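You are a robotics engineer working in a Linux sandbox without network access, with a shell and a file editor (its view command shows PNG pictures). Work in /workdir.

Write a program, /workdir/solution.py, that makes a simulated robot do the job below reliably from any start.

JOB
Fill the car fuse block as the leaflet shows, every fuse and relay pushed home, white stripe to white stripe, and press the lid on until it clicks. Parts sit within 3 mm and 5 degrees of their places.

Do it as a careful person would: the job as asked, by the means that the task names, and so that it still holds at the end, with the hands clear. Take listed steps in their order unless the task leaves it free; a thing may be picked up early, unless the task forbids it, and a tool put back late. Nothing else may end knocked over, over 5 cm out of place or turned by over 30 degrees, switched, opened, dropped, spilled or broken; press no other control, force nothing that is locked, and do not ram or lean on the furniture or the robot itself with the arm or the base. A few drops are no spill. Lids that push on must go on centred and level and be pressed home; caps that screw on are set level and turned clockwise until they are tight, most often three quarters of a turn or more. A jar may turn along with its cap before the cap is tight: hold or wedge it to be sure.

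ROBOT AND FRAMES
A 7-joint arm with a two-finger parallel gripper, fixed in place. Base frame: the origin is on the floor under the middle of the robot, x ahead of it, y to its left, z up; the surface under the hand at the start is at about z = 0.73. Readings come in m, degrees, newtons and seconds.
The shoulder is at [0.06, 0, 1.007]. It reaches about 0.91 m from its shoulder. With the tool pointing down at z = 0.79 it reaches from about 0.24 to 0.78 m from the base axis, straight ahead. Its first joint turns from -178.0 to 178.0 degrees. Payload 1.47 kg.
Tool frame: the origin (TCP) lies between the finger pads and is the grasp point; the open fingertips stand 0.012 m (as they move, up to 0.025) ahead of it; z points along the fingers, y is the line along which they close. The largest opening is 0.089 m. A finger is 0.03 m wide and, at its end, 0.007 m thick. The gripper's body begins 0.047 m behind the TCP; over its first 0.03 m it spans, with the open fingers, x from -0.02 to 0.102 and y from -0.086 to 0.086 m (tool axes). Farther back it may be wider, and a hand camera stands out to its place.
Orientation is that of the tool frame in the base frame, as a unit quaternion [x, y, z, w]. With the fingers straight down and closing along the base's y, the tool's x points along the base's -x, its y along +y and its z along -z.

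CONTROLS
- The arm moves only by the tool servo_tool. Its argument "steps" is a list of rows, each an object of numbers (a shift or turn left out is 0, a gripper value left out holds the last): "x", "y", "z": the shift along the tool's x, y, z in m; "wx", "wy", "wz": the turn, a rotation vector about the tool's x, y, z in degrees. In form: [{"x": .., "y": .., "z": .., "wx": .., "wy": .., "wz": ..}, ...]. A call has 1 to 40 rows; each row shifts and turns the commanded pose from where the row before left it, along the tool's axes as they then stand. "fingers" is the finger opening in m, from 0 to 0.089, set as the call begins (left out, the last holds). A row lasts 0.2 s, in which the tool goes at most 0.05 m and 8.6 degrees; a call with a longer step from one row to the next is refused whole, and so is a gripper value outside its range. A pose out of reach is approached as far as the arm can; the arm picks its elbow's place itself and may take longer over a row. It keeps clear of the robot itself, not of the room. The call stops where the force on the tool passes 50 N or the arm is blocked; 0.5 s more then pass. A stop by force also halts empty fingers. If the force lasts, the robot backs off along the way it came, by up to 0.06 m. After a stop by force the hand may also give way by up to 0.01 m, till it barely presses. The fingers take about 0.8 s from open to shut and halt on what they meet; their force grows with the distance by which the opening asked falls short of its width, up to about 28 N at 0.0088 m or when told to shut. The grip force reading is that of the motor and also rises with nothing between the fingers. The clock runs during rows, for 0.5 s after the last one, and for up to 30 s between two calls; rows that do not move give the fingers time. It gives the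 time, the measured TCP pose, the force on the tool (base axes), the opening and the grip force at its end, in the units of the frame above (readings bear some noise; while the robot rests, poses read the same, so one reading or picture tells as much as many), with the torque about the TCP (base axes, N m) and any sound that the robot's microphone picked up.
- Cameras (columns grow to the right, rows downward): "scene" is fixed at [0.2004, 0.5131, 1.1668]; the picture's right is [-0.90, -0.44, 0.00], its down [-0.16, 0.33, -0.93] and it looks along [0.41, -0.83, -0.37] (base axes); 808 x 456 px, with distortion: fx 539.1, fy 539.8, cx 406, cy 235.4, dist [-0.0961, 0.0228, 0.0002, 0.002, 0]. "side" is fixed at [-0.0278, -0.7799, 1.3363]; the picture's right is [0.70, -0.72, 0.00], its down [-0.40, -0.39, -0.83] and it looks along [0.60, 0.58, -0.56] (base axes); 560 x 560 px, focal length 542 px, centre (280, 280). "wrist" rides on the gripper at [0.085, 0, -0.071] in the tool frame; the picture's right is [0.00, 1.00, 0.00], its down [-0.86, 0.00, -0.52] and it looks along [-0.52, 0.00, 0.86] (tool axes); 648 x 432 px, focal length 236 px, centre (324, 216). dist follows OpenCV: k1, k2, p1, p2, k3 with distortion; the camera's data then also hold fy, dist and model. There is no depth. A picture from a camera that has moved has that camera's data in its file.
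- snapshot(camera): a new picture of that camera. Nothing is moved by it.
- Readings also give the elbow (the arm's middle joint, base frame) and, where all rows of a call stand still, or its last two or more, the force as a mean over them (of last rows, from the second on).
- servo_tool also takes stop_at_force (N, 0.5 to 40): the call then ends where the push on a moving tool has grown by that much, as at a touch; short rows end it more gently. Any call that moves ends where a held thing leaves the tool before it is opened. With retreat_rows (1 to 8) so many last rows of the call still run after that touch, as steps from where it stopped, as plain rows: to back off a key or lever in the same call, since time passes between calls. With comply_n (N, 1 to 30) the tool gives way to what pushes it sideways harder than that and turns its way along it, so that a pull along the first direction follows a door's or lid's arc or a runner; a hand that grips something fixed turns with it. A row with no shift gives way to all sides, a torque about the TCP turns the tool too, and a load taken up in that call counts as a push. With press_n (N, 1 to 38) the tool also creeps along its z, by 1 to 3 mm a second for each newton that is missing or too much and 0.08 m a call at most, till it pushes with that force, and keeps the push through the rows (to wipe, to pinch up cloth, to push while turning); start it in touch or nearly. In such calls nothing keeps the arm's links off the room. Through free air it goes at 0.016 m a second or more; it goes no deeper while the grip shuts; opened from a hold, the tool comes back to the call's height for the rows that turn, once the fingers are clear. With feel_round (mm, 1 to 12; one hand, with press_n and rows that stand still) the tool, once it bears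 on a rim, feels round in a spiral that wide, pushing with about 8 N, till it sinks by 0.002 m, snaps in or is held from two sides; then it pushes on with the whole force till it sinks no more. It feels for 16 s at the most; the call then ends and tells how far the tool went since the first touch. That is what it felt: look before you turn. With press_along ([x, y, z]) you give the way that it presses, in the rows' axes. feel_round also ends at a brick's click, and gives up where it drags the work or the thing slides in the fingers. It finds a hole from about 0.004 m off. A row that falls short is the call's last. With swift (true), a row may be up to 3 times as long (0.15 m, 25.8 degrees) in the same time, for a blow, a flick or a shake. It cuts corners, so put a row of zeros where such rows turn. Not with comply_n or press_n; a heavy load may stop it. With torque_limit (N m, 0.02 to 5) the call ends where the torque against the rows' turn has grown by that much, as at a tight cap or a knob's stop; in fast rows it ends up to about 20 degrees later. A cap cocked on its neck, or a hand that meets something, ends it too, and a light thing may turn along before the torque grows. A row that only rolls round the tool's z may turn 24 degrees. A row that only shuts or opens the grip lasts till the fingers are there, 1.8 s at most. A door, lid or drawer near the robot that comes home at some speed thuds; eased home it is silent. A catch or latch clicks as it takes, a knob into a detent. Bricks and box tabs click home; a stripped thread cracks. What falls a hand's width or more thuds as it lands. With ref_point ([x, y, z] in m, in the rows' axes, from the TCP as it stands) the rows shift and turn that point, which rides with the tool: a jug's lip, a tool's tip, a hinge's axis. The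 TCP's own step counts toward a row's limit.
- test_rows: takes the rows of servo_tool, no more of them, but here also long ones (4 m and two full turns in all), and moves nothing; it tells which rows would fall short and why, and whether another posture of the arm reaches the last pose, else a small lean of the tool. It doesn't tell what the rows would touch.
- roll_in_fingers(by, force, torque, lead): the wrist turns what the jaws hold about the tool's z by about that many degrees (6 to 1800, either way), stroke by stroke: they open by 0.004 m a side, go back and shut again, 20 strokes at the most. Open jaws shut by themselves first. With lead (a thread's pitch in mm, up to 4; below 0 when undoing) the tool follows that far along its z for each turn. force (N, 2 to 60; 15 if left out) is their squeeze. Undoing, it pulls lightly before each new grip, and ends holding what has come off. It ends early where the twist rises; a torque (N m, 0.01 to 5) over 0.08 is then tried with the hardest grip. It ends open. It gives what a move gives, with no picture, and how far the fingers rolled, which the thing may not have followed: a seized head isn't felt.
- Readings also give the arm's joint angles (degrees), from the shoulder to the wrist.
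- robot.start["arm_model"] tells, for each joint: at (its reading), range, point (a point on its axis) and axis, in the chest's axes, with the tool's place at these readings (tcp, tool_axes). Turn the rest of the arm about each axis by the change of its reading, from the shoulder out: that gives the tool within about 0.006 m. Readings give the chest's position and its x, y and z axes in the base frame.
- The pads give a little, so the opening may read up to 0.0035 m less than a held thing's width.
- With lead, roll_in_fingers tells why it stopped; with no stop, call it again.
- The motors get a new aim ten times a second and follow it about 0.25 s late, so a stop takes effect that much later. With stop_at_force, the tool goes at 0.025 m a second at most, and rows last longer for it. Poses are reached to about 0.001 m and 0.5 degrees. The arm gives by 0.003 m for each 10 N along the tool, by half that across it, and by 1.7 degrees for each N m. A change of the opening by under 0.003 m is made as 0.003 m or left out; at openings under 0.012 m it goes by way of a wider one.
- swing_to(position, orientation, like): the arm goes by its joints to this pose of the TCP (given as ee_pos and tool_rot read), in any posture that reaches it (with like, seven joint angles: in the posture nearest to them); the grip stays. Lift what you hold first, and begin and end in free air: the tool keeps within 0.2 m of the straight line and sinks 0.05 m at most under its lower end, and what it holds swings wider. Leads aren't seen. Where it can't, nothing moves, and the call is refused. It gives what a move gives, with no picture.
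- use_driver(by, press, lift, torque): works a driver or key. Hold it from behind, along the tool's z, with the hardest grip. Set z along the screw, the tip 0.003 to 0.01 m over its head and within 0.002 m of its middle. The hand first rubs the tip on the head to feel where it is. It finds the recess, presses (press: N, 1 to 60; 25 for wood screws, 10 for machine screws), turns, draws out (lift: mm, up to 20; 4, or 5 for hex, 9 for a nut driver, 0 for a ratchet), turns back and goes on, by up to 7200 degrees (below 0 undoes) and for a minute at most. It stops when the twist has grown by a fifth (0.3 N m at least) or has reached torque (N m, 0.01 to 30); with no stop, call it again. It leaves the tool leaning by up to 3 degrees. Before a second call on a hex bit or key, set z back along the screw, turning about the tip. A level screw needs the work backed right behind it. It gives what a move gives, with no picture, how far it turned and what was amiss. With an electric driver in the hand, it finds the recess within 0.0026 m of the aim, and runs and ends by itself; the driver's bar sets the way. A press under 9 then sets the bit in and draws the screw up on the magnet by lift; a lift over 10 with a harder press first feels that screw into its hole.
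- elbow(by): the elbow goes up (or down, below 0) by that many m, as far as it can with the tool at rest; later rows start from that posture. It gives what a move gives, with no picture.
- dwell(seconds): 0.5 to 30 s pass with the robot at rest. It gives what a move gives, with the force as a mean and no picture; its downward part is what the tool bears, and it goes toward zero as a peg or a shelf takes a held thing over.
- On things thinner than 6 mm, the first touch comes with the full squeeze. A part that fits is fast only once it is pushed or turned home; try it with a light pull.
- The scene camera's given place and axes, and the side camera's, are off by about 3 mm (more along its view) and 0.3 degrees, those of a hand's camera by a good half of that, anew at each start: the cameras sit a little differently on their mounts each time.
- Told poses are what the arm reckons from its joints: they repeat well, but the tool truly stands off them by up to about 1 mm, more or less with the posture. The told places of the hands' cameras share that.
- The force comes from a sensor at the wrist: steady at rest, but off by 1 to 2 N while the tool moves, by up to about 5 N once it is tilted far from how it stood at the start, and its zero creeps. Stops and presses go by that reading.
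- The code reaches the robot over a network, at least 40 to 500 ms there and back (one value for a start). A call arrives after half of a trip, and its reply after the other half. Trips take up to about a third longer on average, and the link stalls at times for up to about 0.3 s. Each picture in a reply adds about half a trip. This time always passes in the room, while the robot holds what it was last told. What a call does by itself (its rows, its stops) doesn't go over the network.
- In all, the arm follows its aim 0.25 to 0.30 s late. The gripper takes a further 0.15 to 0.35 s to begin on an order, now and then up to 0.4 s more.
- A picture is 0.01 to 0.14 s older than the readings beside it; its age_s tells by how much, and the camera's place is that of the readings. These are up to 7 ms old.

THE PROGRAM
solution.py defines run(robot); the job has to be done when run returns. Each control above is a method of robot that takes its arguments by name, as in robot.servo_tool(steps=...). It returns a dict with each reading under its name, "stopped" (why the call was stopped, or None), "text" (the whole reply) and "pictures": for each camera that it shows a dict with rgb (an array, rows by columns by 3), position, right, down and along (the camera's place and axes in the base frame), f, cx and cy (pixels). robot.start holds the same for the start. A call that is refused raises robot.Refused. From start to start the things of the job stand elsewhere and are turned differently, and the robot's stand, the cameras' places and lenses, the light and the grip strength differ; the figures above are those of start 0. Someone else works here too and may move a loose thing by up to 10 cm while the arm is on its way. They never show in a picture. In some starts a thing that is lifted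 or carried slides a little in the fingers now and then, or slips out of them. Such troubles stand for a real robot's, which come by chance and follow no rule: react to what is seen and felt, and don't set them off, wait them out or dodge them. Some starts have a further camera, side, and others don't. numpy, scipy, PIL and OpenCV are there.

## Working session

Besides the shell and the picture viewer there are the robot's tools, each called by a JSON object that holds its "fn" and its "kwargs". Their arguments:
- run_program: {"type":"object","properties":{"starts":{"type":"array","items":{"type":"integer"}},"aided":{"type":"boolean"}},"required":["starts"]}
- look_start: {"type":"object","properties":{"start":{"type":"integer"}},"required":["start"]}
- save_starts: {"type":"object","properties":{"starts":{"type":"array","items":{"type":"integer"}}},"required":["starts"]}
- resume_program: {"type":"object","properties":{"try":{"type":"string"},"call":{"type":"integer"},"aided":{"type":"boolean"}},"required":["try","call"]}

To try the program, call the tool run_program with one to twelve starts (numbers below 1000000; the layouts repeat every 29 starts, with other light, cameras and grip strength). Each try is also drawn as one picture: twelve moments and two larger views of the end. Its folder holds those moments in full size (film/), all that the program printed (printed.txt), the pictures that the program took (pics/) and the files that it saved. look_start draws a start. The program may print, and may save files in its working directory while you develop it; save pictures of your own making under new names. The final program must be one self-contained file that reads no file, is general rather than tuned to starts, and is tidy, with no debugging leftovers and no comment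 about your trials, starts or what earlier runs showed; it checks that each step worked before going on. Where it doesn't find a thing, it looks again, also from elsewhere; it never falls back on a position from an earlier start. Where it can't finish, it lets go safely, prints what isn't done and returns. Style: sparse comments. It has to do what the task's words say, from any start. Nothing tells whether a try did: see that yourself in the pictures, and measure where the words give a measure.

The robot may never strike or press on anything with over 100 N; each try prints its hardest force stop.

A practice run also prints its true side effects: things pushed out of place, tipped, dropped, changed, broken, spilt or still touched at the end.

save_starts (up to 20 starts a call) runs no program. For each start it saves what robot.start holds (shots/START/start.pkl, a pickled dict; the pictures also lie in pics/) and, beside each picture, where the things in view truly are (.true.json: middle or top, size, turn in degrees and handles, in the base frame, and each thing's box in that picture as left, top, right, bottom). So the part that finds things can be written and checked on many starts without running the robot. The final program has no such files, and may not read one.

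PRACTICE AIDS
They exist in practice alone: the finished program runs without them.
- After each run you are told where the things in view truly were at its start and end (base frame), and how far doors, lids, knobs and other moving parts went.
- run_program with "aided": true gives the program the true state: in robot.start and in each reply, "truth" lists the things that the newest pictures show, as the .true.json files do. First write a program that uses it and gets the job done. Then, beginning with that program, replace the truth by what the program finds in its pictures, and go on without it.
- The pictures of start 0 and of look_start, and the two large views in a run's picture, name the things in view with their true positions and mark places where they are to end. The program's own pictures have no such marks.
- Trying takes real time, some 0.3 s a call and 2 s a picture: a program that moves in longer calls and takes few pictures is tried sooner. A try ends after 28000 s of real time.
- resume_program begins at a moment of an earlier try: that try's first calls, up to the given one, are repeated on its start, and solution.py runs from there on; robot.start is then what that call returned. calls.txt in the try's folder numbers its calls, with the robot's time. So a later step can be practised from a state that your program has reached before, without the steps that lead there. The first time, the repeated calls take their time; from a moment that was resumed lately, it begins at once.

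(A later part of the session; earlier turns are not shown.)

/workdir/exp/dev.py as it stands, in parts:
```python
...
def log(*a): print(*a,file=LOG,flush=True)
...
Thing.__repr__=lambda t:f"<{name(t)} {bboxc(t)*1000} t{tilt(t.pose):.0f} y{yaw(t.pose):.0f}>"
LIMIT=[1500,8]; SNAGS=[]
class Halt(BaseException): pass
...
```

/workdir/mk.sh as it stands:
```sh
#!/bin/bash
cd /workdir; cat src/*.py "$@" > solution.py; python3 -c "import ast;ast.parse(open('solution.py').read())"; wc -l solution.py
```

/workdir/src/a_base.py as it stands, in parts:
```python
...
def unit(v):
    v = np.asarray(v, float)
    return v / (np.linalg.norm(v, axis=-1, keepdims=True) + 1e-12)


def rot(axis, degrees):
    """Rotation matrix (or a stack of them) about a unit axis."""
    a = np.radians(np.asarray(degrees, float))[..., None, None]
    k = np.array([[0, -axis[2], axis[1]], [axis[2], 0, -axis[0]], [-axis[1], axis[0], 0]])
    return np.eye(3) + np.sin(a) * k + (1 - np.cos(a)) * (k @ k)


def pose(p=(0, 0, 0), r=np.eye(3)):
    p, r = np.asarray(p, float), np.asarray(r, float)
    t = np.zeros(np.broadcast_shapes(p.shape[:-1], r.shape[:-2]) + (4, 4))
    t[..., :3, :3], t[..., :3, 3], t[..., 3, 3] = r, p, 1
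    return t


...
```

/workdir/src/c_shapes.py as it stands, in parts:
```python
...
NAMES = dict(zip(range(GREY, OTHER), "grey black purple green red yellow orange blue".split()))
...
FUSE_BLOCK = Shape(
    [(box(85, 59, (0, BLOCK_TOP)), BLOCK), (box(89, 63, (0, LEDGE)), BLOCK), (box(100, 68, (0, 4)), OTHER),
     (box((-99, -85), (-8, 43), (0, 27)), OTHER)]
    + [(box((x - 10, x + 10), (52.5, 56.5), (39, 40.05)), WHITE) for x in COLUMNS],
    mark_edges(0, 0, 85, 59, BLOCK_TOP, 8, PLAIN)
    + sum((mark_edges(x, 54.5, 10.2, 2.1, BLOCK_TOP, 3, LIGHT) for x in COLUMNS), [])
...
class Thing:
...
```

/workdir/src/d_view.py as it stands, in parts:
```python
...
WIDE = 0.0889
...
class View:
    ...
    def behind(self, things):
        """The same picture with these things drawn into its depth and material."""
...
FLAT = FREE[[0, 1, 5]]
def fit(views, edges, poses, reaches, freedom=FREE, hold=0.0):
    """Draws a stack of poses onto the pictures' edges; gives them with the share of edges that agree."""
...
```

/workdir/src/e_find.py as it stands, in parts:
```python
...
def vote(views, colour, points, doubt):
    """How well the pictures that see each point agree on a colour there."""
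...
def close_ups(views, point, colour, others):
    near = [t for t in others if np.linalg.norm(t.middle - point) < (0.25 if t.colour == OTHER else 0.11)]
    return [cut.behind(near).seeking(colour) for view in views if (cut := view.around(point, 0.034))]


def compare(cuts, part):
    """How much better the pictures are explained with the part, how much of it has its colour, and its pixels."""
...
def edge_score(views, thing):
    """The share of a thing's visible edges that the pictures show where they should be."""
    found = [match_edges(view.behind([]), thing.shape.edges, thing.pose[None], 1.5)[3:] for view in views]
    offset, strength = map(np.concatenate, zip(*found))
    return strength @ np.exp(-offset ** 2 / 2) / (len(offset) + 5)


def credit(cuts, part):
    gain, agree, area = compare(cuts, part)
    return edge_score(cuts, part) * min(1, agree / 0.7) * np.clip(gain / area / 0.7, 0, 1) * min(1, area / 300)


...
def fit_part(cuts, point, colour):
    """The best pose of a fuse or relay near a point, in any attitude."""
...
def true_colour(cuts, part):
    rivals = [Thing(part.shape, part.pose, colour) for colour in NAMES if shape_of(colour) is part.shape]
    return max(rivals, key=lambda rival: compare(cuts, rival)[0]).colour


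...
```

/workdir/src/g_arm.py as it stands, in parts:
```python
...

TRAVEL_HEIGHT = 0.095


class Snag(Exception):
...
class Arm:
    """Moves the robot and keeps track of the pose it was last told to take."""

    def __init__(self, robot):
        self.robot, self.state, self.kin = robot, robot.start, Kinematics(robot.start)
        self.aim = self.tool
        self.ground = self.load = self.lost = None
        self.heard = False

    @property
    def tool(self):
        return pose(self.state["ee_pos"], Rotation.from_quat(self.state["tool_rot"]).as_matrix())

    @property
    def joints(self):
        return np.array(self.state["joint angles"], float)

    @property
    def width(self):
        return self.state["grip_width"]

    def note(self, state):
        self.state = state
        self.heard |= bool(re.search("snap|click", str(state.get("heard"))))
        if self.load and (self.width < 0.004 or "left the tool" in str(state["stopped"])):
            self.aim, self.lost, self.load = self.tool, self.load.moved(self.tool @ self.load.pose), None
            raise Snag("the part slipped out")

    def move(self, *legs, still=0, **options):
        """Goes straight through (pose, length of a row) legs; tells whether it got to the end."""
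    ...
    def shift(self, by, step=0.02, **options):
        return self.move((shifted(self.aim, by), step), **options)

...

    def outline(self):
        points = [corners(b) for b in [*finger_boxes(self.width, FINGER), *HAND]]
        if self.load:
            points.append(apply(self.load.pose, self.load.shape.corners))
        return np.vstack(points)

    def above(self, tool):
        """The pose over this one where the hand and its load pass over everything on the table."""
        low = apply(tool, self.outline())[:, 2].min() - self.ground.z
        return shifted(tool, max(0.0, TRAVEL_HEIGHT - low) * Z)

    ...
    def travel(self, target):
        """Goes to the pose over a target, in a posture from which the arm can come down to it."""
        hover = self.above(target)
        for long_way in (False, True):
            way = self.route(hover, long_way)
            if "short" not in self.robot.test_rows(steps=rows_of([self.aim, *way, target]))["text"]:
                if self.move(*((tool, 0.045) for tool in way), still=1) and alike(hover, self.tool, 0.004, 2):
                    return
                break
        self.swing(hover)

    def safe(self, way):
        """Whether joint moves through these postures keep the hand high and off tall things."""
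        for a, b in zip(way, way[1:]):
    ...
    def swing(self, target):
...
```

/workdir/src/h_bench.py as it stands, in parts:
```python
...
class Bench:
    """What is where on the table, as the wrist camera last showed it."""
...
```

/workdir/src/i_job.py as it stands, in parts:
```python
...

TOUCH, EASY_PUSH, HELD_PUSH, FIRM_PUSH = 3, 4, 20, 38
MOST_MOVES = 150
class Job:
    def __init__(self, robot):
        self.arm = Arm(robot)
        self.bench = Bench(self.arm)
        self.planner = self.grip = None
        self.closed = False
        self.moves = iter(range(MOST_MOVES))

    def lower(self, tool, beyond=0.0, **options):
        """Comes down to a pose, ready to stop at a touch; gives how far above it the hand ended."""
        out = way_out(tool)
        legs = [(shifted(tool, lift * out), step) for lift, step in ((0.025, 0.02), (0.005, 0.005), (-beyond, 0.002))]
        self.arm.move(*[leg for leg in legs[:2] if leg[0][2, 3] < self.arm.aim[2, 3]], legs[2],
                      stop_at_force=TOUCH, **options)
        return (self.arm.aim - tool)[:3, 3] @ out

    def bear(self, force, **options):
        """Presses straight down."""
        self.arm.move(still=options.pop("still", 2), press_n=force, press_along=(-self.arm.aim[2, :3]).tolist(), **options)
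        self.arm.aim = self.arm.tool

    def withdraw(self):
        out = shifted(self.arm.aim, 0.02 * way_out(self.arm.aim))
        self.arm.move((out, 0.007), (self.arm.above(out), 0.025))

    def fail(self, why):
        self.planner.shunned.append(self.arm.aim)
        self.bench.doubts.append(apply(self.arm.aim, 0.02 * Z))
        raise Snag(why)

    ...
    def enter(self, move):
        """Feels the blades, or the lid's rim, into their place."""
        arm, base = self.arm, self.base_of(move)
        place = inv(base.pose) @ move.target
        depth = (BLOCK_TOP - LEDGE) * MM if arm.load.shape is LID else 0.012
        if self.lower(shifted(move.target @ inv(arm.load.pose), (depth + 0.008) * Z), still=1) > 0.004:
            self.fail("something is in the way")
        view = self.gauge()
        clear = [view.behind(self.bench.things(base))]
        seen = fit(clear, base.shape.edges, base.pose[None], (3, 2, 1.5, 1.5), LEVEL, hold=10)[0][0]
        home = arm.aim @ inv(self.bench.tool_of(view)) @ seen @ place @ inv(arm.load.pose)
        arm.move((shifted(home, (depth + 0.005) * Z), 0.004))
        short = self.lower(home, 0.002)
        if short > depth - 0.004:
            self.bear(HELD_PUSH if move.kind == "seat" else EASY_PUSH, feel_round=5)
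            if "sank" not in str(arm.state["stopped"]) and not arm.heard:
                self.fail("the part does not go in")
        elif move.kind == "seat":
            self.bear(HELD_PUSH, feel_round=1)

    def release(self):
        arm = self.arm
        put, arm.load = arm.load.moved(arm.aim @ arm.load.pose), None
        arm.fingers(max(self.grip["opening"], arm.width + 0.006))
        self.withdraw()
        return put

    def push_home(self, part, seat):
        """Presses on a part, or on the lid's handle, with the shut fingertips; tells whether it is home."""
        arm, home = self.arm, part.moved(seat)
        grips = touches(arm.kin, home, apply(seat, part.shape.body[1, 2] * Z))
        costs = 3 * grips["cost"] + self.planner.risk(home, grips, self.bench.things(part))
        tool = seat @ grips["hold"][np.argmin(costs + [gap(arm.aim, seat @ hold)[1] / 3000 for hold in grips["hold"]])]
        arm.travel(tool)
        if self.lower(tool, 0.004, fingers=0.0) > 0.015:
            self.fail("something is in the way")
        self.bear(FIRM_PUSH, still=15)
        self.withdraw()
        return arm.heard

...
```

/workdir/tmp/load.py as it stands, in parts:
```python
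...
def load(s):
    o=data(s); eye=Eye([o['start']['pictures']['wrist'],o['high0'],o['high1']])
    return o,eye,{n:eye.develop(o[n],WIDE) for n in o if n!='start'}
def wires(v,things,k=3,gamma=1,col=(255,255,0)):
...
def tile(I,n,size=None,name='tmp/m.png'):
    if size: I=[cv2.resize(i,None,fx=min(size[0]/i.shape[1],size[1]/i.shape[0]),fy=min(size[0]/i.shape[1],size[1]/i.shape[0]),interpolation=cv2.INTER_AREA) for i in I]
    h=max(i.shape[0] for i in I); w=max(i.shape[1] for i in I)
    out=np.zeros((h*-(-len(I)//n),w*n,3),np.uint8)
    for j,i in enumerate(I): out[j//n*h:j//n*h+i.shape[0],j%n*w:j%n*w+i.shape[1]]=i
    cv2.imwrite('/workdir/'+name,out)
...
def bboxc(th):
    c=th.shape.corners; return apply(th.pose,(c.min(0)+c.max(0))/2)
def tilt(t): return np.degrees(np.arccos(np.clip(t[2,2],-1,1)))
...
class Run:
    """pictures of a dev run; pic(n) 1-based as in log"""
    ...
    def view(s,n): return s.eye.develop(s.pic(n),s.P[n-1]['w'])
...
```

```bash
cd /workdir; for s in 3 5 9; do grep -nE "MOVE|SNAG|REPLACE|bear<|RECOUNT.*(old|new) \[<" runs/013_start$s/log.txt | sed "s/  */ /g; s/stopped in row 2: it sank and bears again, or is held from t the tool went since the first touch/SANK/; s/'press_n'/p/; s/'feel_round'/fr/" | cut -c1-150 | head -19; echo; done
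```

```text
30:MOVE seat 0.11 <grey [442.7 526.4 760.5] t1 y-45> lean 1,0 w28 g0.06 -> [600.4 243. 770. ]
47: 88.2 bear<enter {p: 20, fr: 5} [597.8 241.9 806.1] F [-1.5 -0.4 7.4] w 28.0 SANK: [-0.0028, -0.0018, -0.0044]
53: 99.5 bear<push_home {p: 38} [604.8 243.7 824.6] F [-10.8 -6.1 31.9] w 0.0 
55:SNAG the part does not click home
65:RECOUNT [604.8 243.7 829.5] old [<grey [598.8 242.7 781.4] t3 y89>] new [] missing ['grey']
109:RECOUNT [466.7 462.8 734.1] old [<green [454.2 469.6 743. ] t86 y-137>, <black [417.8 429.7 753. ] t91 y-163>] new [<green [454.3 469.6 743.5] t87
116:RECOUNT [519. 265.2 730.1] old [] new [<grey [599.3 243.3 782. ] t2 y89>] missing []
117:MOVE push <grey [599.3 243.3 782. ] t2 y89>
121: 231.3 bear<push_home {p: 38} [604. 245.3 824.7] F [-11.3 -4.3 32.3] w 0.0 
123:SNAG the part does not click home
132:RECOUNT [604. 245.2 829.5] old [<grey [599.3 243.3 782. ] t2 y89>] new [] missing ['grey']
175:RECOUNT [466.7 462.8 734.1] old [<green [454.3 469.6 743.5] t87 y-137>, <black [418. 429.6 753.5] t92 y-174>] new [<green [454.4 469.4 742.8] t91 
182:RECOUNT [519. 265.2 730.1] old [] new [<grey [598.7 242.2 782.8] t4 y88>] missing []
183:MOVE seat 0.16 <black [482.4 565.6 760.6] t2 y-45> lean -2,0 w28 g0.06 -> [601.2 285. 770. ]
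194:REPLACE seat 0.02 <black [466.7 462.8 736.6] t0 y-45> lean 0,0 w28 g0.06 -> [601.9 327. 770. ]
198:REPLACE seat 0.02 <black [466.7 462.8 736.6] t0 y-45> lean 0,0 w28 g0.06 -> [601.2 285. 770. ]
202:REPLACE seat 0.02 <black [466.7 462.8 736.6] t0 y-45> lean 0,0 w28 g0.06 -> [601.9 327. 770. ]
206:REPLACE seat 0.02 <black [466.7 462.8 736.6] t0 y-45> lean 0,0 w28 g0.06 -> [601.2 285. 770. ]
207:SNAG there is no way to put the part in place

30:MOVE stand 1.19 <black [382.3 403.5 744.1] t89 y-173> lean 59,-30 w28 g0.09 -> [339.9 485.1 741.8]
44:MOVE seat 0.11 <black [339.9 485.1 748.3] t0 y-30> lean 0,0 w28 g0.06 -> [702.2 163.6 770. ]
61: 116.0 bear<enter {p: 20, fr: 5} [701.8 163.5 808.2] F [-2.7 -0.2 7.4] w 28.0 SANK: [-0.0003, -0.0005, -0.0051]
67: 125.8 bear<push_home {p: 38} [705.4 165.3 819.5] F [-6.7 -0.6 16.8] w 0.0 stopped in row 6: the force on the tool passed its limit at heard: snap
69:MOVE stand 1.35 <purple [443.9 310.1 744.3] t90 y174> lean -30,60 w28 g0.19 -> [339.9 485.1 741.8]
83:MOVE seat 0.10 <purple [339.9 485.1 748.3] t0 y60> lean 0,0 w28 g0.06 -> [682.2 126.7 770. ]
100: 189.8 bear<enter {p: 20, fr: 5} [681.8 126.6 806.2] F [-1.8 0.3 9.6] w 28.0 SANK: [-0.001, -0.0002, -0.0062]
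106: 201.0 bear<push_home {p: 38} [684.9 125.6 824. ] F [-11.2 -0.3 32.1] w 0.0 
108:SNAG the part does not click home
118:RECOUNT [684.9 125.7 829.2] old [<purple [681.8 126.7 781.4] t0 y-119>] new [] missing ['purple']
140:RECOUNT [536.5 392.3 733.8] old [<orange [530.2 392.9 742.7] t86 y-148>, <green [557.5 449.2 742.6] t87 y48>, <green [505.9 349.4 742.8] t87 y45>]
147:RECOUNT [545.4 186.5 729.8] old [] new [<purple [681.8 125.4 781.2] t5 y-118>] missing []
148:MOVE push <purple [681.8 125.4 781.2] t5 y-118>
152: 293.8 bear<push_home {p: 38} [686. 130.6 823.8] F [-10.5 -0.9 30.8] w 0.0 
154:SNAG the part does not click home
163:RECOUNT [685.9 130.7 829.3] old [<purple [681.8 125.4 781.2] t5 y-118>] new [<purple [681.8 125.9 793.2] t179 y151>] missing []
164:MOVE stand 1.76 <grey [529.5 527.7 743.9] t91 y43> lean 71,-20 w28 g0.38 -> [339.9 485.1 741.8]
178:MOVE seat 0.56 <grey [339.9 485.1 748.3] t0 y150> lean 10,10 w28 g0.06 -> [742.3 237.5 770. ]
188:REPLACE seat 0.48 <grey [536.5 392.3 736.3] t0 y-45> lean 10,10 w28 g0.06 -> [742.3 237.5 770. ]

31:MOVE stand 1.36 <black [713.9 110.5 744. ] t89 y119> lean 49,-40 w28 g0.13 -> [576.6 241. 742.1]
45:MOVE seat 0.10 <black [576.6 241. 748.6] t0 y-35> lean 0,0 w28 g0.06 -> [ 527.5 -255.7 770. ]
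62: 114.1 bear<enter {p: 20, fr: 5} [ 527.6 -255.2 805.9] F [-1.2 0.6 10.1] w 28.1 SANK: [-0.0002, 0.0003, -0.0051]
68: 124.8 bear<push_home {p: 38} [ 528.6 -256.4 819.5] F [-13.1 8.1 32.8] w 0.0 heard: snap
70:MOVE stand 1.27 <grey [554.4 130.3 744.2] t91 y57> lean -31,60 w28 g0.08 -> [576.8 188.2 742.1]
88:MOVE seat 0.10 <grey [576.8 188.2 748.6] t0 y20> lean 0,0 w28 g0.06 -> [ 443.6 -257.2 770. ]
105: 206.1 bear<enter {p: 20, fr: 5} [ 446.2 -257.7 805.8] F [ 0. -0.2 8.8] w 28.1 SANK: [0.0025, 0.0005, -0.0046]
111: 217.2 bear<push_home {p: 38} [ 444. -258.7 819.2] F [-10.3 9.4 33.6] w 0.0 heard: snap
113:MOVE stand 1.26 <black [648.7 119.8 744.2] t91 y134> lean -31,60 w28 g0.08 -> [605.1 166.8 742.1]
128:MOVE seat 0.11 <black [605.1 166.8 748.6] t0 y-13> lean 0,0 w28 g0.06 -> [ 485.5 -256.4 770. ]
145: 286.4 bear<enter {p: 20, fr: 5} [ 488.2 -255.4 807.2] F [-0. 0.7 8.3] w 28.1 SANK: [0.0025, 0.0013, -0.0046]
151: 296.5 bear<push_home {p: 38} [ 485.3 -259.7 823.5] F [-13.2 5.2 33.4] w 0.0 
153:SNAG the part does not click home
162:RECOUNT [ 485.1 -259.7 829.6] old [<black [ 486.7 -256. 782.5] t4 y1>] new [] missing ['black']
191:RECOUNT [502.2 -42.3 735.1] old [<purple [490. -19.8 746.5] t98 y-5>] new [<purple [490.1 -20.2 746.7] t98 y-3>] missing ['black']
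205:RECOUNT [607.1 -1.7 734.1] old [<orange [605.1 15.5 743.2] t87 y-176>, <green [662.4 26. 743. ] t87 y-73>, <green [549.1 28.7 750. ] t88 y89>] new
```

```bash
cd /workdir; cat > tmp/t22.py <<'E'
from load import *
r=Run('013_start0'); V=[r.view(n) for n in (19,20,21)]
block=Thing(FUSE_BLOCK,pose([.628,-.282,.73],rot(Z,-19.3))); block.pose=fit(V,FUSE_BLOCK.edges,block.pose[None],(4,3,2,1.5),FLAT)[0][0]
pt=np.array([.581,-.226,.787])
cuts=close_ups(V,pt,GREY,[block]); p=fit_part(cuts,pt,GREY); print(bboxc(p),tilt(p.pose),credit(cuts,p),compare(cuts,p),edge_score(cuts,p),NAMES[true_colour(cuts,p)])
print(vote([v.behind([block]) for v in V],GREY,pt[None,None],1))
tile([wires(c,[p],4) for c in cuts]+[cv2.resize(np.uint8(np.dstack([c.share]*3)*255),None,fx=4,fy=4) for c in cuts],3,(400,400))
E
cd tmp; python3 t22.py
```

```text
[ 0.58 -0.23  0.79] 178.26009827632637 0.09077438230327706 (np.float32(87.41997), np.float64(0.9656607700312175), np.int64(961)) 0.6985123492488444 grey
[[0.]]
```

View /workdir/tmp/m.png

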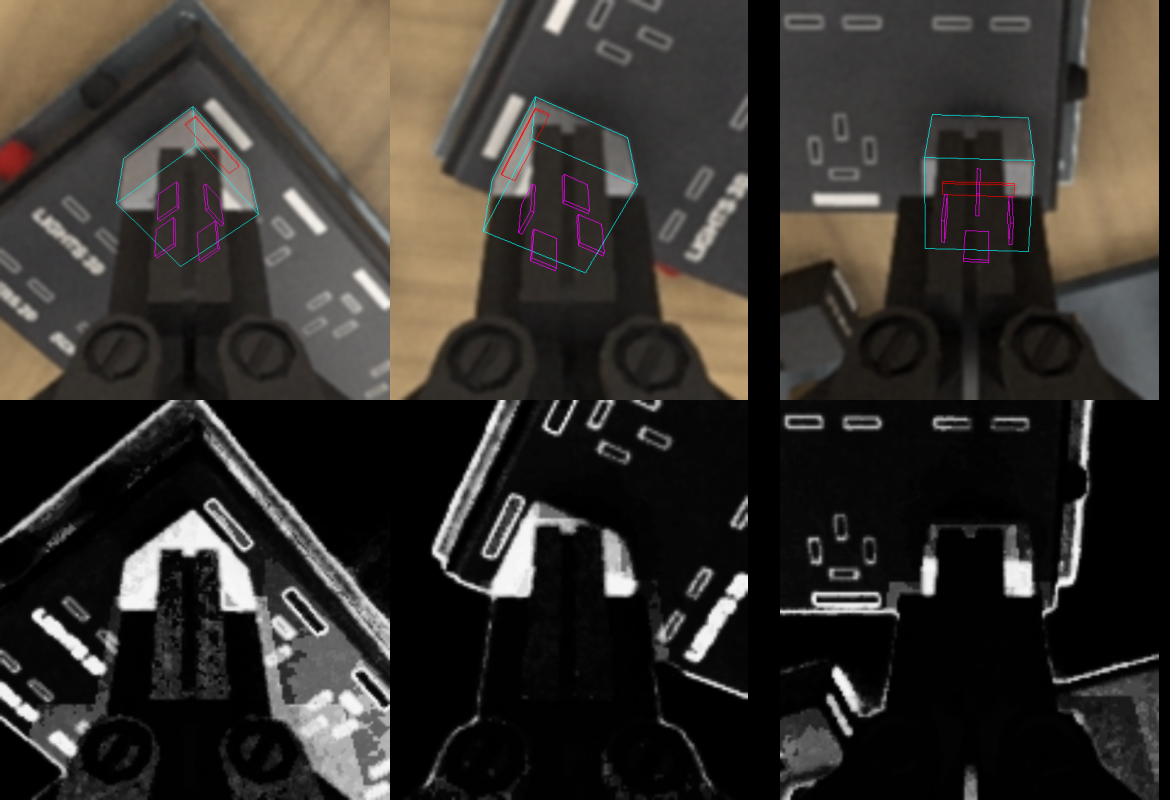

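```bash
cd /workdir
python3 - <<'E'
p='/workdir/src/g_arm.py'; s=open(p).read()
s=s.replace('''        hover = self.above(target)
        for long_way''','''        hover, options = self.above(target), {} if self.load else {"fingers": WIDE}
        for long_way''')
s=s.replace("for tool in way), still=1) and","for tool in way), still=1, **options) and")
s=s.replace('''        self.swing(hover)

''','''        self.swing(hover)
        self.move(still=1, **options)

''')
s=s.replace('''    def note(self''','''    @property
    def force(self):
        return np.array(self.state["wrist_force"], float)

    def note(self''')
s=s.replace('''    def outline(self):''','''    def bear(self, most, floor):
        """Presses down, giving way sideways, until a click, this force or this height; gives how far the hand sank."""
        top, zero = self.tool[2, 3], self.force
        down = 0.4 * unit((self.kin.shoulder - self.aim[:3, 3]) * [1, 1, 0]) - Z
        for _ in range(14):
            push = self.force - zero
            if self.heard or push[2] > most - 1 or self.tool[2, 3] < floor:
                break
            if not self.shift(GIVE * (np.clip(most - push[2], 3, 7) * down + push * [1, 1, 0]), 0.003):
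                break
        self.move((self.tool, 0.008))
        return top - self.tool[2, 3]

    def outline(self):''')
s=s.replace("TRAVEL_HEIGHT = 0.095\n","TRAVEL_HEIGHT = 0.095\nGIVE = 0.0006\n")
open(p,'w').write(s)
p='/workdir/src/i_job.py'; s=open(p).read()
a=s.index('    def bear(self'); b=s.index('    def withdraw(self')
s=s[:a]+s[b:]
a=s.index('        short = self.lower(home, 0.002)'); b=s.index('    def release(self')
s=s[:a]+'''        short, seating = self.lower(home, 0.002), move.kind == "seat"
        if seating:
            short -= arm.bear(HELD_PUSH, home[2, 3] - 0.002)
        if short > depth - 0.004 and not arm.heard:
            arm.move(still=2, press_n=HELD_PUSH if seating else EASY_PUSH, feel_round=5,
                     press_along=(-arm.aim[2, :3]).tolist())
            if "sank" not in str(arm.state["stopped"]) and not arm.heard:
                self.fail("the part does not go in")

'''+s[b:]
s=s.replace("self.bear(FIRM_PUSH, still=15)","arm.bear(FIRM_PUSH, tool[2, 3] - 0.006)")
s=s.replace("= 3, 4, 20, 38","= 3, 4, 20, 44")
s=s.replace("        self.moves = iter(range(MOST_MOVES))\n","")
open(p,'w').write(s)
p='/workdir/exp/dev.py'; s=open(p).read()
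s=s.replace("LIMIT=[1500,8]","LIMIT=[1000,3]")
open(p,'w').write(s)
E
./mk.sh exp/dev.py
```

```text
1685 solution.py
```

```bash
cd /workdir; cat > exp/e7.py <<'E'

# DEV: other orders
_run2=run
def run(robot):
    n=[k for k in range(29) if np.allclose(pickle.load(open(f'/workdir/shots/{k}/start.pkl','rb'))['pictures']['scene']['position'],robot.start['pictures']['scene']['position'])] if os.path.exists('/workdir/shots/0/start.pkl') else ['nofile']
    print('start',n)
    def due(self):
        empty=[p for p in [(0,0),(1,0),(1,1),(1,2),(1,3)] if p not in self.seated]
        return [p for p in empty if p[0]==empty[0][0]]
    Bench.due=due
    _run2(robot)
E
./mk.sh exp/dev.py exp/e7.py
```

```text
1696 solution.py
```

{"fn": "run_program", "kwargs": {"starts": [0,3,5,9], "aided": true}}

```text
start 0: the program ran to its end; ended at 414 s after 222 calls; force stops 0; side effects: none; picture: runs/014_start0/film.png
truly, at the start (base frame, m): car fuse block middle [0.628, -0.282, 0.75], turned -19.0 degrees; green maxi fuse middle [0.739, -0.111, 0.734], turned -134.0 degrees; red maxi fuse middle [0.605, -0.126, 0.743], turned -20.0 degrees; yellow maxi fuse middle [0.579, 0.013, 0.758], turned -151.0 degrees; orange maxi fuse middle [0.491, -0.042, 0.74], turned -31.0 degrees; yellow maxi fuse middle [0.72, 0.079, 0.734], turned -55.0 degrees; orange maxi fuse middle [0.571, 0.09, 0.734], turned 0.0 degrees; blue maxi fuse middle [0.732, -0.015, 0.737], turned 65.0 degrees; green maxi fuse middle [0.499, -0.141, 0.741], turned -17.0 degrees; grey cube relay middle [0.48, -0.091, 0.748], turned 168.0 degrees; black cube relay middle [0.677, -0.165, 0.744], turned -89.0 degrees; black cube relay middle [0.508, 0.052, 0.744], turned -113.0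 degrees; purple cube relay middle [0.649, 0.073, 0.744], turned 123.0 degrees; fuse block lid middle [0.484, -0.538, 0.758], turned -15.0 degrees; fuse and relay board middle [0.607, -0.052, 0.742], turned -90.0 degrees
truly, at the end (base frame, m): car fuse block middle [0.628, -0.282, 0.75], turned -19.0 degrees; green maxi fuse middle [0.739, -0.111, 0.734], turned -134.0 degrees; red maxi fuse middle [0.605, -0.126, 0.743], turned -20.0 degrees; yellow maxi fuse middle [0.579, 0.013, 0.758], turned -151.0 degrees; orange maxi fuse middle [0.491, -0.042, 0.74], turned -31.0 degrees; yellow maxi fuse middle [0.72, 0.079, 0.734], turned -55.0 degrees; orange maxi fuse middle [0.571, 0.09, 0.734], turned 0.0 degrees; blue maxi fuse middle [0.732, -0.015, 0.737], turned 65.0 degrees; green maxi fuse middle [0.499, -0.141, 0.741], turned -17.0 degrees; grey cube relay middle [0.297, -0.507, 0.748], turned -61.0 degrees; black cube relay middle [0.677, -0.165, 0.744], turned -89.0 degrees; black cube relay middle [0.508, 0.052, 0.744], turned -113.0 degrees; purple cube relay middle [0.649, 0.073, 0.744], turned 123.0 degrees; fuse block lid middle [0.484, -0.538, 0.758], turned -15.0 degrees; fuse and relay board middle [0.607, -0.052, 0.742], turned -90.0 degrees
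start [0]
closed False 0

start 3: the program ran to its end; ended at 619 s after 311 calls; force stops 1, the hardest at 58 N; side effects: none; picture: runs/014_start3/film.png
truly, at the start (base frame, m): car fuse block middle [0.637, 0.306, 0.75], turned 89.0 degrees; green maxi fuse middle [0.453, 0.47, 0.743], turned -137.0 degrees; red maxi fuse middle [0.551, 0.537, 0.738], turned 135.0 degrees; yellow maxi fuse middle [0.445, 0.584, 0.738], turned -40.0 degrees; orange maxi fuse middle [0.503, 0.599, 0.737], turned 157.0 degrees; yellow maxi fuse middle [0.309, 0.455, 0.734], turned -122.0 degrees; orange maxi fuse middle [0.372, 0.522, 0.734], turned 137.0 degrees; blue maxi fuse middle [0.538, 0.402, 0.738], turned 60.0 degrees; green maxi fuse middle [0.418, 0.347, 0.739], turned -128.0 degrees; grey cube relay middle [0.442, 0.527, 0.761], turned 135.0 degrees; black cube relay middle [0.418, 0.43, 0.753], turned 137.0 degrees; black cube relay middle [0.482, 0.566, 0.761], turned 135.0 degrees; purple cube relay middle [0.323, 0.51, 0.744], turned -25.0 degrees; fuse block lid middle [0.841, 0.083, 0.758], turned -70.0 degrees; fuse and relay board middle [0.466, 0.463, 0.742], turned -45.0 degrees
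truly, at the end (base frame, m): car fuse block middle [0.637, 0.306, 0.75], turned 89.0 degrees; green maxi fuse middle [0.453, 0.47, 0.743], turned -137.0 degrees; red maxi fuse middle [0.363, 0.448, 0.758], turned 90.0 degrees; yellow maxi fuse middle [0.445, 0.584, 0.738], turned -40.0 degrees; orange maxi fuse middle [0.643, 0.369, 0.775], turned -91.0 degrees; yellow maxi fuse middle [0.642, 0.327, 0.774], turned 89.0 degrees; orange maxi fuse middle [0.372, 0.522, 0.734], turned 137.0 degrees; blue maxi fuse middle [0.538, 0.402, 0.738], turned 60.0 degrees; green maxi fuse middle [0.418, 0.347, 0.739], turned -128.0 degrees; grey cube relay middle [0.6, 0.244, 0.777], turned -91.0 degrees; black cube relay middle [0.418, 0.43, 0.753], turned 148.0 degrees; black cube relay middle [0.482, 0.566, 0.761], turned 135.0 degrees; purple cube relay middle [0.323, 0.51, 0.744], turned -25.0 degrees; fuse block lid middle [0.841, 0.083, 0.758], turned -70.0 degrees; fuse and relay board middle [0.466, 0.463, 0.742], turned -45.0 degrees
start [3]
HALTED ['there is no way to put the part in place', 'the part slipped out', 'the arm finds no way', 'the fingers met something on the way down']

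start 5: the program ran to its end; ended at 385 s after 204 calls; force stops 0; side effects: fb relay0 is still touched; picture: runs/014_start5/film.png
truly, at the start (base frame, m): car fuse block middle [0.68, 0.199, 0.75], turned -118.0 degrees; green maxi fuse middle [0.506, 0.349, 0.743], turned -135.0 degrees; red maxi fuse middle [0.483, 0.264, 0.734], turned 123.0 degrees; yellow maxi fuse middle [0.491, 0.493, 0.734], turned 124.0 degrees; orange maxi fuse middle [0.531, 0.393, 0.743], turned -148.0 degrees; yellow maxi fuse middle [0.594, 0.413, 0.743], turned -50.0 degrees; orange maxi fuse middle [0.662, 0.376, 0.734], turned -33.0 degrees; blue maxi fuse middle [0.437, 0.492, 0.734], turned -5.0 degrees; green maxi fuse middle [0.558, 0.45, 0.743], turned 48.0 degrees; grey cube relay middle [0.53, 0.527, 0.744], turned 19.0 degrees; black cube relay middle [0.546, 0.307, 0.753], turned -62.0 degrees; black cube relay middle [0.382, 0.404, 0.744], turned 24.0 degrees; purple cube relay middle [0.444, 0.31, 0.744], turned -156.0 degrees; fuse block lid middle [0.889, 0.031, 0.758], turned -100.0 degrees; fuse and relay board middle [0.537, 0.392, 0.742], turned -45.0 degrees
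truly, at the end (base frame, m): car fuse block middle [0.68, 0.199, 0.75], turned -118.0 degrees; green maxi fuse middle [0.506, 0.349, 0.743], turned -135.0 degrees; red maxi fuse middle [0.483, 0.264, 0.734], turned 123.0 degrees; yellow maxi fuse middle [0.491, 0.493, 0.734], turned 124.0 degrees; orange maxi fuse middle [0.531, 0.393, 0.743], turned -148.0 degrees; yellow maxi fuse middle [0.594, 0.413, 0.743], turned -50.0 degrees; orange maxi fuse middle [0.662, 0.376, 0.734], turned -34.0 degrees; blue maxi fuse middle [0.437, 0.492, 0.734], turned -5.0 degrees; green maxi fuse middle [0.558, 0.449, 0.743], turned 48.0 degrees; grey cube relay middle [0.744, 0.236, 0.861], turned -29.0 degrees; black cube relay middle [0.546, 0.306, 0.753], turned -62.0 degrees; black cube relay middle [0.382, 0.404, 0.744], turned 24.0 degrees; purple cube relay middle [0.444, 0.31, 0.744], turned -156.0 degrees; fuse block lid middle [0.889, 0.031, 0.758], turned -100.0 degrees; fuse block leaflet middle [0.876, 0.44, 0.863], turned -57.0 degrees; fuse and relay board middle [0.537, 0.392, 0.742], turned -45.0 degrees
start [5]
HALTED ['there is no way to put the part in place', 'there is no way to put the part in place', 'there is no way to put the part in place', 'there is no way to put the part in place']

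start 9: the program ran to its end; ended at 642 s after 357 calls; force stops 0; side effects: none; picture: runs/014_start9/film.png
truly, at the start (base frame, m): car fuse block middle [0.507, -0.292, 0.75], turned 1.0 degrees; green maxi fuse middle [0.662, 0.026, 0.743], turned 108.0 degrees; red maxi fuse middle [0.743, 0.035, 0.734], turned 39.0 degrees; yellow maxi fuse middle [0.495, 0.094, 0.738], turned -97.0 degrees; orange maxi fuse middle [0.605, 0.015, 0.743], turned -175.0 degrees; yellow maxi fuse middle [0.668, -0.064, 0.743], turned -13.0 degrees; orange maxi fuse middle [0.735, -0.095, 0.734], turned -45.0 degrees; blue maxi fuse middle [0.588, -0.122, 0.734], turned -144.0 degrees; green maxi fuse middle [0.549, 0.029, 0.75], turned 90.0 degrees; grey cube relay middle [0.554, 0.129, 0.744], turned 43.0 degrees; black cube relay middle [0.649, 0.119, 0.744], turned -34.0 degrees; black cube relay middle [0.713, 0.11, 0.744], turned -9.0 degrees; purple cube relay middle [0.489, -0.02, 0.746], turned 178.0 degrees; fuse block lid middle [0.609, -0.519, 0.758], turned 63.0 degrees
truly, at the end (base frame, m): car fuse block middle [0.507, -0.292, 0.75], turned 1.0 degrees; green maxi fuse middle [0.444, -0.298, 0.775], turned -179.0 degrees; red maxi fuse middle [0.486, -0.297, 0.775], turned -179.0 degrees; yellow maxi fuse middle [0.528, -0.297, 0.775], turned 1.0 degrees; orange maxi fuse middle [0.603, 0.016, 0.743], turned -176.0 degrees; yellow maxi fuse middle [0.665, -0.063, 0.743], turned -13.0 degrees; orange maxi fuse middle [0.57, -0.296, 0.775], turned 1.0 degrees; blue maxi fuse middle [0.588, -0.122, 0.734], turned -144.0 degrees; green maxi fuse middle [0.547, 0.029, 0.75], turned 90.0 degrees; grey cube relay middle [0.443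, -0.257, 0.777], turned -179.0 degrees; black cube relay middle [0.649, 0.119, 0.744], turned -34.0 degrees; black cube relay middle [0.713, 0.11, 0.744], turned -9.0 degrees; purple cube relay middle [0.488, -0.02, 0.747], turned 178.0 degrees; fuse block lid middle [0.609, -0.519, 0.758], turned 63.0 degrees; fuse block leaflet middle [0.918, -0.273, 0.863], turned -86.0 degrees
start [9]
HALTED ['the fingers met something on the way down', 'the fingers met something on the way down', 'the fingers met something on the way down', 'the fingers met something on the way down']
```

```bash
cd /workdir; cat > tmp/G <<'E'
#!/bin/bash
# G run [pattern] [width]
grep -nE "${2:-MOVE|SNAG|REPLACE}" /workdir/runs/$1/log.txt | sed "s/  */ /g; s/stopped in row 2: it sank and bears again, or is held from t the tool went since the first touch/SANK/; s/'press_n'/p/; s/'feel_round'/fr/; s/'stop_at_force'/sf/; s/: the force on the tool.*much a\?//; s/ cube relay//; s/ maxi fuse//; s/\[ /[/g" | cut -c1-${3:-130}
E
chmod +x tmp/G; tmp/G 014_start9 "MOVE|SNAG|REPLACE|feel_round|heard|LOCATE" 150
```

```text
11:LOCATE <lid [609. -518.8 758. ] t0 y-117> [-0.2 1.2 0. ][0. 0. -0.3]
16:LOCATE <block [507.3 -292.7 750. ] t0 y1> [0.5 -1.3 0. ][0. 0. -0.2]
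30:MOVE stand 1.26 <grey [554.2 130.4 744.2] t91 y82> lean -31,60 w28 g0.08 -> [576.8 188.2 742.1]
45:MOVE seat 0.10 <grey [576.8 188.2 748.6] t0 y20> lean 0,0 w28 g0.06 -> [443.7 -256.9 770. ]
75: 114.3 bear<push_home [442. -256.3 819.6] F [2. -0.6 16.1] w 0.0 heard: snap
78:MOVE hole 1.75 <yellow [494.8 94.2 738.2] t101 y-96> lean 61,-40 w29 g0.37 -> [523.1 60.4 754.1]
97:MOVE seat 0.12 <yellow [523.1 60.4 758.6] t0 y45> lean 0,0 w9 g0.06 -> [528.4 -296.4 770. ]
119: 183.4 bear<enter [527.3 -295.7 800.8] F [1.8 -1. 13.9] w 8.5 heard: snap
123:MOVE rest 2.81 <red [742.5 34.6 733.8] t88 y38> lean -3,0 w29 g0.21 -> [598.5 217.7 734.6]
138:MOVE hole 1.70 <red [594.4 216. 734.6] t90 y-68> lean 60,-30 w29 g0.44 -> [523.1 60.4 754.1]
158:MOVE seat 0.12 <red [523.1 60.4 758.6] t0 y45> lean 0,0 w9 g0.06 -> [486.4 -297.2 770. ]
163:SNAG the fingers met something on the way down
172:MOVE seat 0.29 <red [523.1 61. 757.6] t16 y44> lean -16,0 w9 g0.10 -> [486.4 -297.2 770. ]
194: 310.5 bear<enter [486. -297. 808.8] F [0.3 0.4 17.8] w 8.8 heard: snap
198:MOVE rest 3.37 <orange [735.2 -95.1 733.6] t85 y-46> lean 5,10 w29 g0.61 -> [598.5 217.7 734.6]
213:MOVE hole 1.75 <orange [594.4 216. 734.6] t90 y-68> lean 60,-30 w29 g0.44 -> [523.1 60.4 754.1]
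233:MOVE seat 0.13 <orange [523.1 60.4 758.6] t0 y45> lean 0,0 w9 g0.06 -> [570.4 -295.7 770. ]
238:SNAG the fingers met something on the way down
250:MOVE seat 0.52 <orange [522.1 61.7 757.4] t19 y-135> lean 19,0 w9 g0.10 -> [570.4 -295.7 770. ]
273: 447.6 enter<perform {p: 20, fr: 5} [570.4 -297.3 812.9] F [-1.8 1.5 8. ] w 8.8 SANK: [0.0016, -0.0019, -0.0066]
283: 460.3 bear<push_home [569.2 -295.3 816.1] F [1.7 -1.2 16.8] w 0.0 heard: snap
286:MOVE drag 4.12 <green [662.2 25.9 742.9] t87 y-73> lean -10,-10 w0 g0.17 -> [666.5 -2.8 742.6]
302:MOVE drag 4.10 <green [661.6 25. 743.3] t87 y-75> lean 10,10 w0 g0.17 -> [665.7 -3.8 743. ]
319:MOVE slot 2.65 <green [662. 12. 743.1] t86 y-82> lean 46,-40 w29 g0.46 -> [576.4 -55.9 754.1]
339:MOVE seat 0.11 <green [576.4 -55.9 758.6] t0 y90> lean 0,0 w9 g0.06 -> [444.4 -297.9 770. ]
359: 584.8 bear<enter [444.3 -298.2 801.9] F [3. -1.2 11.3] w 8.5 heard: snap
371:LOCATE <lid [608.9 -518.9 758.1] t0 y63> [-0.1 -2.8 0.1][-0. -0. -179.7]
372:MOVE seat 0.85 <lid [608.9 -518.9 758.1] t0 y63> lean 10,10 w50 g0.06 -> [507.3 -292.7 763. ]
377:SNAG the fingers met something on the way down
390:LOCATE <lid [609. -518.9 758.1] t0 y-117> [0.1 -0.1 0. ][0. 0. 179.9]
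391:MOVE seat 0.88 <lid [609. -518.9 758.1] t0 y-117> lean -10,-10 w50 g0.06 -> [507.3 -292.7 763. ]
397:SNAG the fingers met something on the way down
```

```bash
cd /workdir; tmp/L 014_start9 57 77 110; echo; tmp/L 014_start9 138 163 170 | grep -vE "pic|test"; echo;  tmp/L 014_start9 372 377 170
```

```text
 pic 18 look<gauge
 gauge [ 0. -0. 0.][ 0. -0. -0.] <grey [ 443. -257.1 796. ] t0 y1> [('grey', [0.442, -0.256, 0.796], -179.0, 0
 95.9 enter<perform [ 444. -257.2 818.8] F [ 0.2 -0.1 -0.3] w 28.1 
 97.4 lower<enter {sf: 3} [ 443.9 -257.3 811.9] F [-0.1 -0.2 0.4] w 28.1 stopped in row 4
 short 9.8
 98.5 bear<enter [ 443.6 -257.4 811. ] F [ 1.1 -1. 5.9] w 28.1 
 99.6 bear<enter [ 443.2 -257.6 807.8] F [ 0.8 -1.3 8. ] w 28.1 
 100.8 bear<enter [ 443.4 -257.7 807.3] F [-0.4 0.2 16. ] w 28.1 
 101.7 bear<enter [ 443.3 -257.6 806.5] F [ 0. -0.5 18.9] w 28.1 
 102.7 bear<enter [ 443.2 -257.6 806.1] F [-0.8 0.1 22.2] w 28.1 
 103.8 bear<enter [ 443.1 -257.5 806.1] F [ 2.6 -1. -0.3] w 28.1 
 105.1 fingers<release {f: 0.0341} [ 442.1 -257.2 806.1] F [ 1.3 -0.5 -0.2] w 34.0 
 106.6 withdraw<release [ 442.7 -257.1 850.6] F [-0.1 -0.4 0. ] w 34.0 
 108.7 travel<push_home {f: 0.0889} [ 443. -256.8 850.2] F [-0. -0.1 -0. ] w 88.7 
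 110.9 lower<push_home {sf: 3, f: 0.0} [ 442.9 -257.1 823.7] F [-0.2 0. 1. ] w 0.0 stopped in row 8
 short 4.5
 112.0 bear<push_home [ 442.9 -257. 823.6] F [-1.3 0.6 8.7] w 0.0 
 113.2 bear<push_home [ 442.8 -256.9 823.6] F [-0.9 0.9 16.2] w 0.0 
 114.3 bear<push_home [ 442. -256.3 819.6] F [ 2. -0.6 16.1] w 0.0 heard: snap
 115.4 bear<push_home [ 441.3 -256.4 819.7] F [-0.1 0. 0.4] w 0.0 
 116.9 withdraw<push_home [ 440.8 -255.8 849.5] F [ 0. -0.4 0.1] w 0.0 

MOVE hole 1.70 <red [594.4 216. 734.6] t90 y-68> lean 60,-30 w29 g0.44 -> [523.1 60.4 754.1]
 231.0 travel<approach {f: 0.0889} [572.5 207.6 850.8] F [-0.4 0. -0.1] w 88.7 
 236.6 lower<take {sf: 3, f: 0.0352} [571.2 208.6 755.9] F [-0.5 0.7 0.7] w 35.3 stopped in row 13
 short -1.7
 237.5 take<perform [571.3 208.4 757.8] F [-0.5 0.5 0. ] w 35.3 
 239.0 fingers<take {f: 0.0} [571.2 208.4 757.7] F [-0.7 0.3 -0.2] w 29.2 
 241.4 take<perform [571.6 208.4 852.2] F [-0.4 0.5 -0.2] w 29.2 
 247.4 travel<carry [506. 76.7 864.4] F [-0.4 0. -0.6] w 29.2 
 gauge [0. 0. 0.][ 0. 0. -0.] <red [521.9 60.1 842.3] t0 y45> [('red', [0.522, 0.06, 0.842], 44.0, 3, [0.824, 0.859])]
 251.6 lower<enter {sf: 3} [505.9 76.8 800.9] F [-0.2 0.3 -0.3] w 29.2 
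 short 0.0
 gauge [-0. -0. 0.][ 0. -0. 0.] <red [521.9 60.4 778.4] t0 y45> [('red', [0.522, 0.06, 0.778], 44.0, 3, [0.76, 0.795])]
 252.9 enter<perform [506.8 77. 797.5] F [-0.3 0.9 -0.3] w 29.2 
 255.0 lower<enter {sf: 3} [507.2 76.5 781.1] F [-0.5 -0.1 -0.1] w 29.2 stopped in row 7
 short 0.5
 256.3 fingers<release {f: 0.0352} [507.2 76.6 781.2] F [-0.2 0. -0.5] w 35.3 
 258.5 withdraw<release [506.3 76.5 854.7] F [-0.2 0.6 0. ] w 35.3 
MOVE seat 0.12 <red [523.1 60.4 758.6] t0 y45> lean 0,0 w9 g0.06 -> [ 486.4 -297.2 770. ]
 262.8 travel<approach {f: 0.0889} [522.5 60.2 849.8] F [-0.2 0.5 -0.4] w 88.7 
 266.3 lower<take {sf: 3, f: 0.0149} [521.9 61.1 797.7] F [-0.4 0.6 0.1] w 15.1 stopped in row 7
 short 12.3
SNAG the fingers met something on the way down

MOVE seat 0.85 <lid [ 608.9 -518.9 758.1] t0 y63> lean 10,10 w50 g0.06 -> [ 507.3 -292.7 763. ]
 603.0 travel<approach {f: 0.0889} [ 607.5 -517.9 839.2] F [-0.4 0. -0.6] w 88.7 
 pic 65 look<approach
 606.5 lower<take {sf: 3, f: 0.056} [ 607. -518.4 792.5] F [-0.6 0.6 0.9] w 56.0 stopped in row 9
 short 5.2
SNAG the fingers met something on the way down
```

```bash
cd /workdir; tmp/G 014_start0 "MOVE|SNAG|REPLACE|feel_round|heard|gauge \[|RECOUNT.*(old|new) \[<" 170 | head -20; echo; tmp/G 014_start5 "MOVE|SNAG|REPLACE|LOCATE|unsighted" | head -12; echo; tmp/G 014_start3 "MOVE|SNAG|REPLACE|feel_round|heard|unsighted" 150
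```

```text
30:MOVE stand 1.31 <grey [480. -91.3 748.1] t90 y-12> lean 52,-40 w28 g0.11 -> [576.8 188.2 742. ]
42: gauge [-0. 0. -0.][0. 0. -0.] <grey [577.1 187.8 842.7] t0 y-40> [('grey', [0.577, 0.188, 0.842], 140.0, 0, [0.824, 0.86])]
47:MOVE seat 0.10 <grey [576.8 188.2 748.5] t0 y-40> lean 0,0 w28 g0.06 -> [580.4 -226.1 770. ]
56: gauge [0. -0. 0.][0. -0. 180.] <grey [580.3 -226.2 843.4] t0 y160> [('grey', [0.581, -0.226, 0.842], 160.0, 0, [0.823, 0.86])]
57:REPLACE seat 0.02 <grey [606.8 -51.5 736.5] t0 y-90> lean 0,0 w28 g0.06 -> [580.4 -226.1 770. ]
60: gauge [0. -0. 0.][0. 0. 180.] <grey [580.8 -226.2 843.6] t0 y161> [('grey', [0.581, -0.226, 0.842], -19.0, 0, [0.823, 0.86])]
61:REPLACE seat 0.02 <grey [606.8 -51.5 736.5] t0 y-90> lean 0,0 w28 g0.06 -> [580.4 -226.1 770. ]
65: gauge [-0. 0. 0.][-0. -0. 180.] <grey [580.4 -226.3 843. ] t0 y160> [('grey', [0.581, -0.226, 0.841], 160.0, 0, [0.823, 0.86])]
66:REPLACE seat 0.02 <grey [606.8 -51.5 736.5] t0 y-90> lean 0,0 w28 g0.06 -> [580.4 -226.1 770. ]
69: gauge [-0. 0. 0.][0. 0. 180.] <grey [580.8 -226.6 843.1] t0 y161> [('grey', [0.581, -0.227, 0.841], -19.0, 0, [0.823, 0.859])]
70:REPLACE seat 0.02 <grey [606.8 -51.5 736.5] t0 y-90> lean 0,0 w28 g0.06 -> [580.4 -226.1 770. ]
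71:SNAG there is no way to put the part in place

11:LOCATE <lid [888.9 31.2 758. ] t0 y80> [0.9 -0.1 0. ][0. 0. 179.8]
16:LOCATE <block [679.8 199.7 750. ] t0 y-119> [0.5 0.7 0. ][0. 0. -0.1]
30:MOVE stand 1.76 <grey [529.5 527.7 744. ] t91 y53> lean 71,-20 w28 g0.38 -> [322.8 494.6 741.9]
44:MOVE seat 0.56 <grey [322.8 494.6 748.4] t0 y152> lean 10,10 w28 g0.06 -> [742.3 237.4 770. ]
54:REPLACE seat 0.48 <grey [536.5 392.3 736.4] t0 y-45> lean 10,10 w28 g0.06 -> [742.3 237.4 770. ]
58:REPLACE seat 0.47 <grey [536.5 392.3 736.4] t0 y-45> lean 10,10 w28 g0.06 -> [742.3 237.4 770. ]
62:REPLACE seat 0.48 <grey [536.5 392.3 736.4] t0 y-45> lean 10,10 w28 g0.06 -> [742.3 237.4 770. ]
66:REPLACE seat 0.47 <grey [536.5 392.3 736.4] t0 y-45> lean 10,10 w28 g0.06 -> [742.3 237.4 770. ]
67:SNAG there is no way to put the part in place
96:MOVE seat 0.56 <grey [619.4 0.2 747.6] t1 y133> lean 10,10 w28 g0.06 -> [742.3 237.4 770. ]
106:REPLACE seat 0.48 <grey [536.5 392.3 736.4] t0 y-45> lean 10,10 w28 g0.06 -> [742.3 237.4 770. ]
110:REPLACE seat 0.47 <grey [536.5 392.3 736.4] t0 y-45> lean 10,10 w28 g0.06 -> [742.3 237.4 770. ]

30:MOVE seat 0.11 <grey [442.7 526.4 760.5] t1 y-45> lean 1,0 w28 g0.06 -> [600.5 243.2 770. ]
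41:REPLACE seat 0.03 <grey [466.7 462.9 736.5] t0 y-45> lean 0,0 w28 g0.06 -> [600.5 243.2 770. ]
45:REPLACE seat 0.02 <grey [466.7 462.9 736.5] t0 y-45> lean 0,0 w28 g0.06 -> [600.5 243.2 770. ]
49:REPLACE seat 0.03 <grey [466.7 462.9 736.5] t0 y-45> lean 0,0 w28 g0.06 -> [600.5 243.2 770. ]
53:REPLACE seat 0.02 <grey [466.7 462.9 736.5] t0 y-45> lean 0,0 w28 g0.06 -> [600.5 243.2 770. ]
54:SNAG there is no way to put the part in place
69:MOVE seat 0.10 <grey [621.4 108.5 747.9] t1 y166> lean -1,0 w28 g0.06 -> [600.5 243.2 770. ]
91: 152.4 enter<perform {p: 20, fr: 5} [597.9 242.9 806.6] F [-2.6 -1.1 8.8] w 28.0 SANK: [-0.0006, 0.0, -0.0057]
102: 168.6 bear<push_home [598.5 244.7 820.1] F [-0.6 -0.4 0.9] w 0.0 stopped in row 2: the force on the tool passed its limit at heard: snap
105:MOVE hole 2.03 <yellow [310. 454.7 733.5] t87 y-122> lean 47,-40 w29 g0.59 -> [363.4 447.5 754. ]
126:MOVE seat 0.11 <yellow [363.4 447.5 758.5] t0 y90> lean 0,0 w9 g0.06 -> [642.9 326.5 770. ]
160: 262.2 bear<push_home [641.5 327.4 815.5] F [1.2 1.9 21.7] w 0.0 heard: snap
163:MOVE rest 3.05 <orange [503.6 598.8 737.3] t99 y157> lean -11,-20 w29 g0.36 -> [214.6 539.3 734.5]
178:MOVE hole 1.70 <orange [213.4 535. 734.5] t90 y-16> lean 60,-30 w29 g0.44 -> [363.4 447.5 754. ]
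186:SNAG the part slipped out
196:MOVE hole 1.74 <orange [221.6 546.1 734.1] t86 y179> lean 56,-30 w29 g0.44 -> [363.4 447.5 754. ]
218:MOVE seat 0.13 <orange [363.4 447.5 758.5] t0 y-90> lean 0,0 w9 g0.06 -> [643.6 368.4 770. ]
232:SNAG the arm finds no way
248:MOVE hole 1.83 <orange [212.6 524.8 734.5] t90 y-32> lean 60,-30 w29 g0.54 -> [363.4 447.5 754. ]
268:MOVE seat 0.13 <orange [363.4 447.5 758.5] t0 y90> lean 0,0 w9 g0.06 -> [643.6 368.4 770. ]
303: 534.7 bear<push_home [641.8 367.8 815.6] F [2.4 2.2 20.2] w 0.0 heard: snap
306:MOVE rest 3.11 <red [551.7 535.9 738.5] t103 y135> lean 7,20 w29 g0.29 -> [214.6 539.3 734.5]
320:MOVE hole 1.68 <red [213.4 535. 734.5] t90 y-16> lean 60,-30 w29 g0.44 -> [363.4 447.5 754. ]
341:MOVE seat 0.11 <red [363.4 447.5 758.5] t0 y90> lean 0,0 w9 g0.06 -> [642.2 284.5 770. ]
346:SNAG the fingers met something on the way down
```

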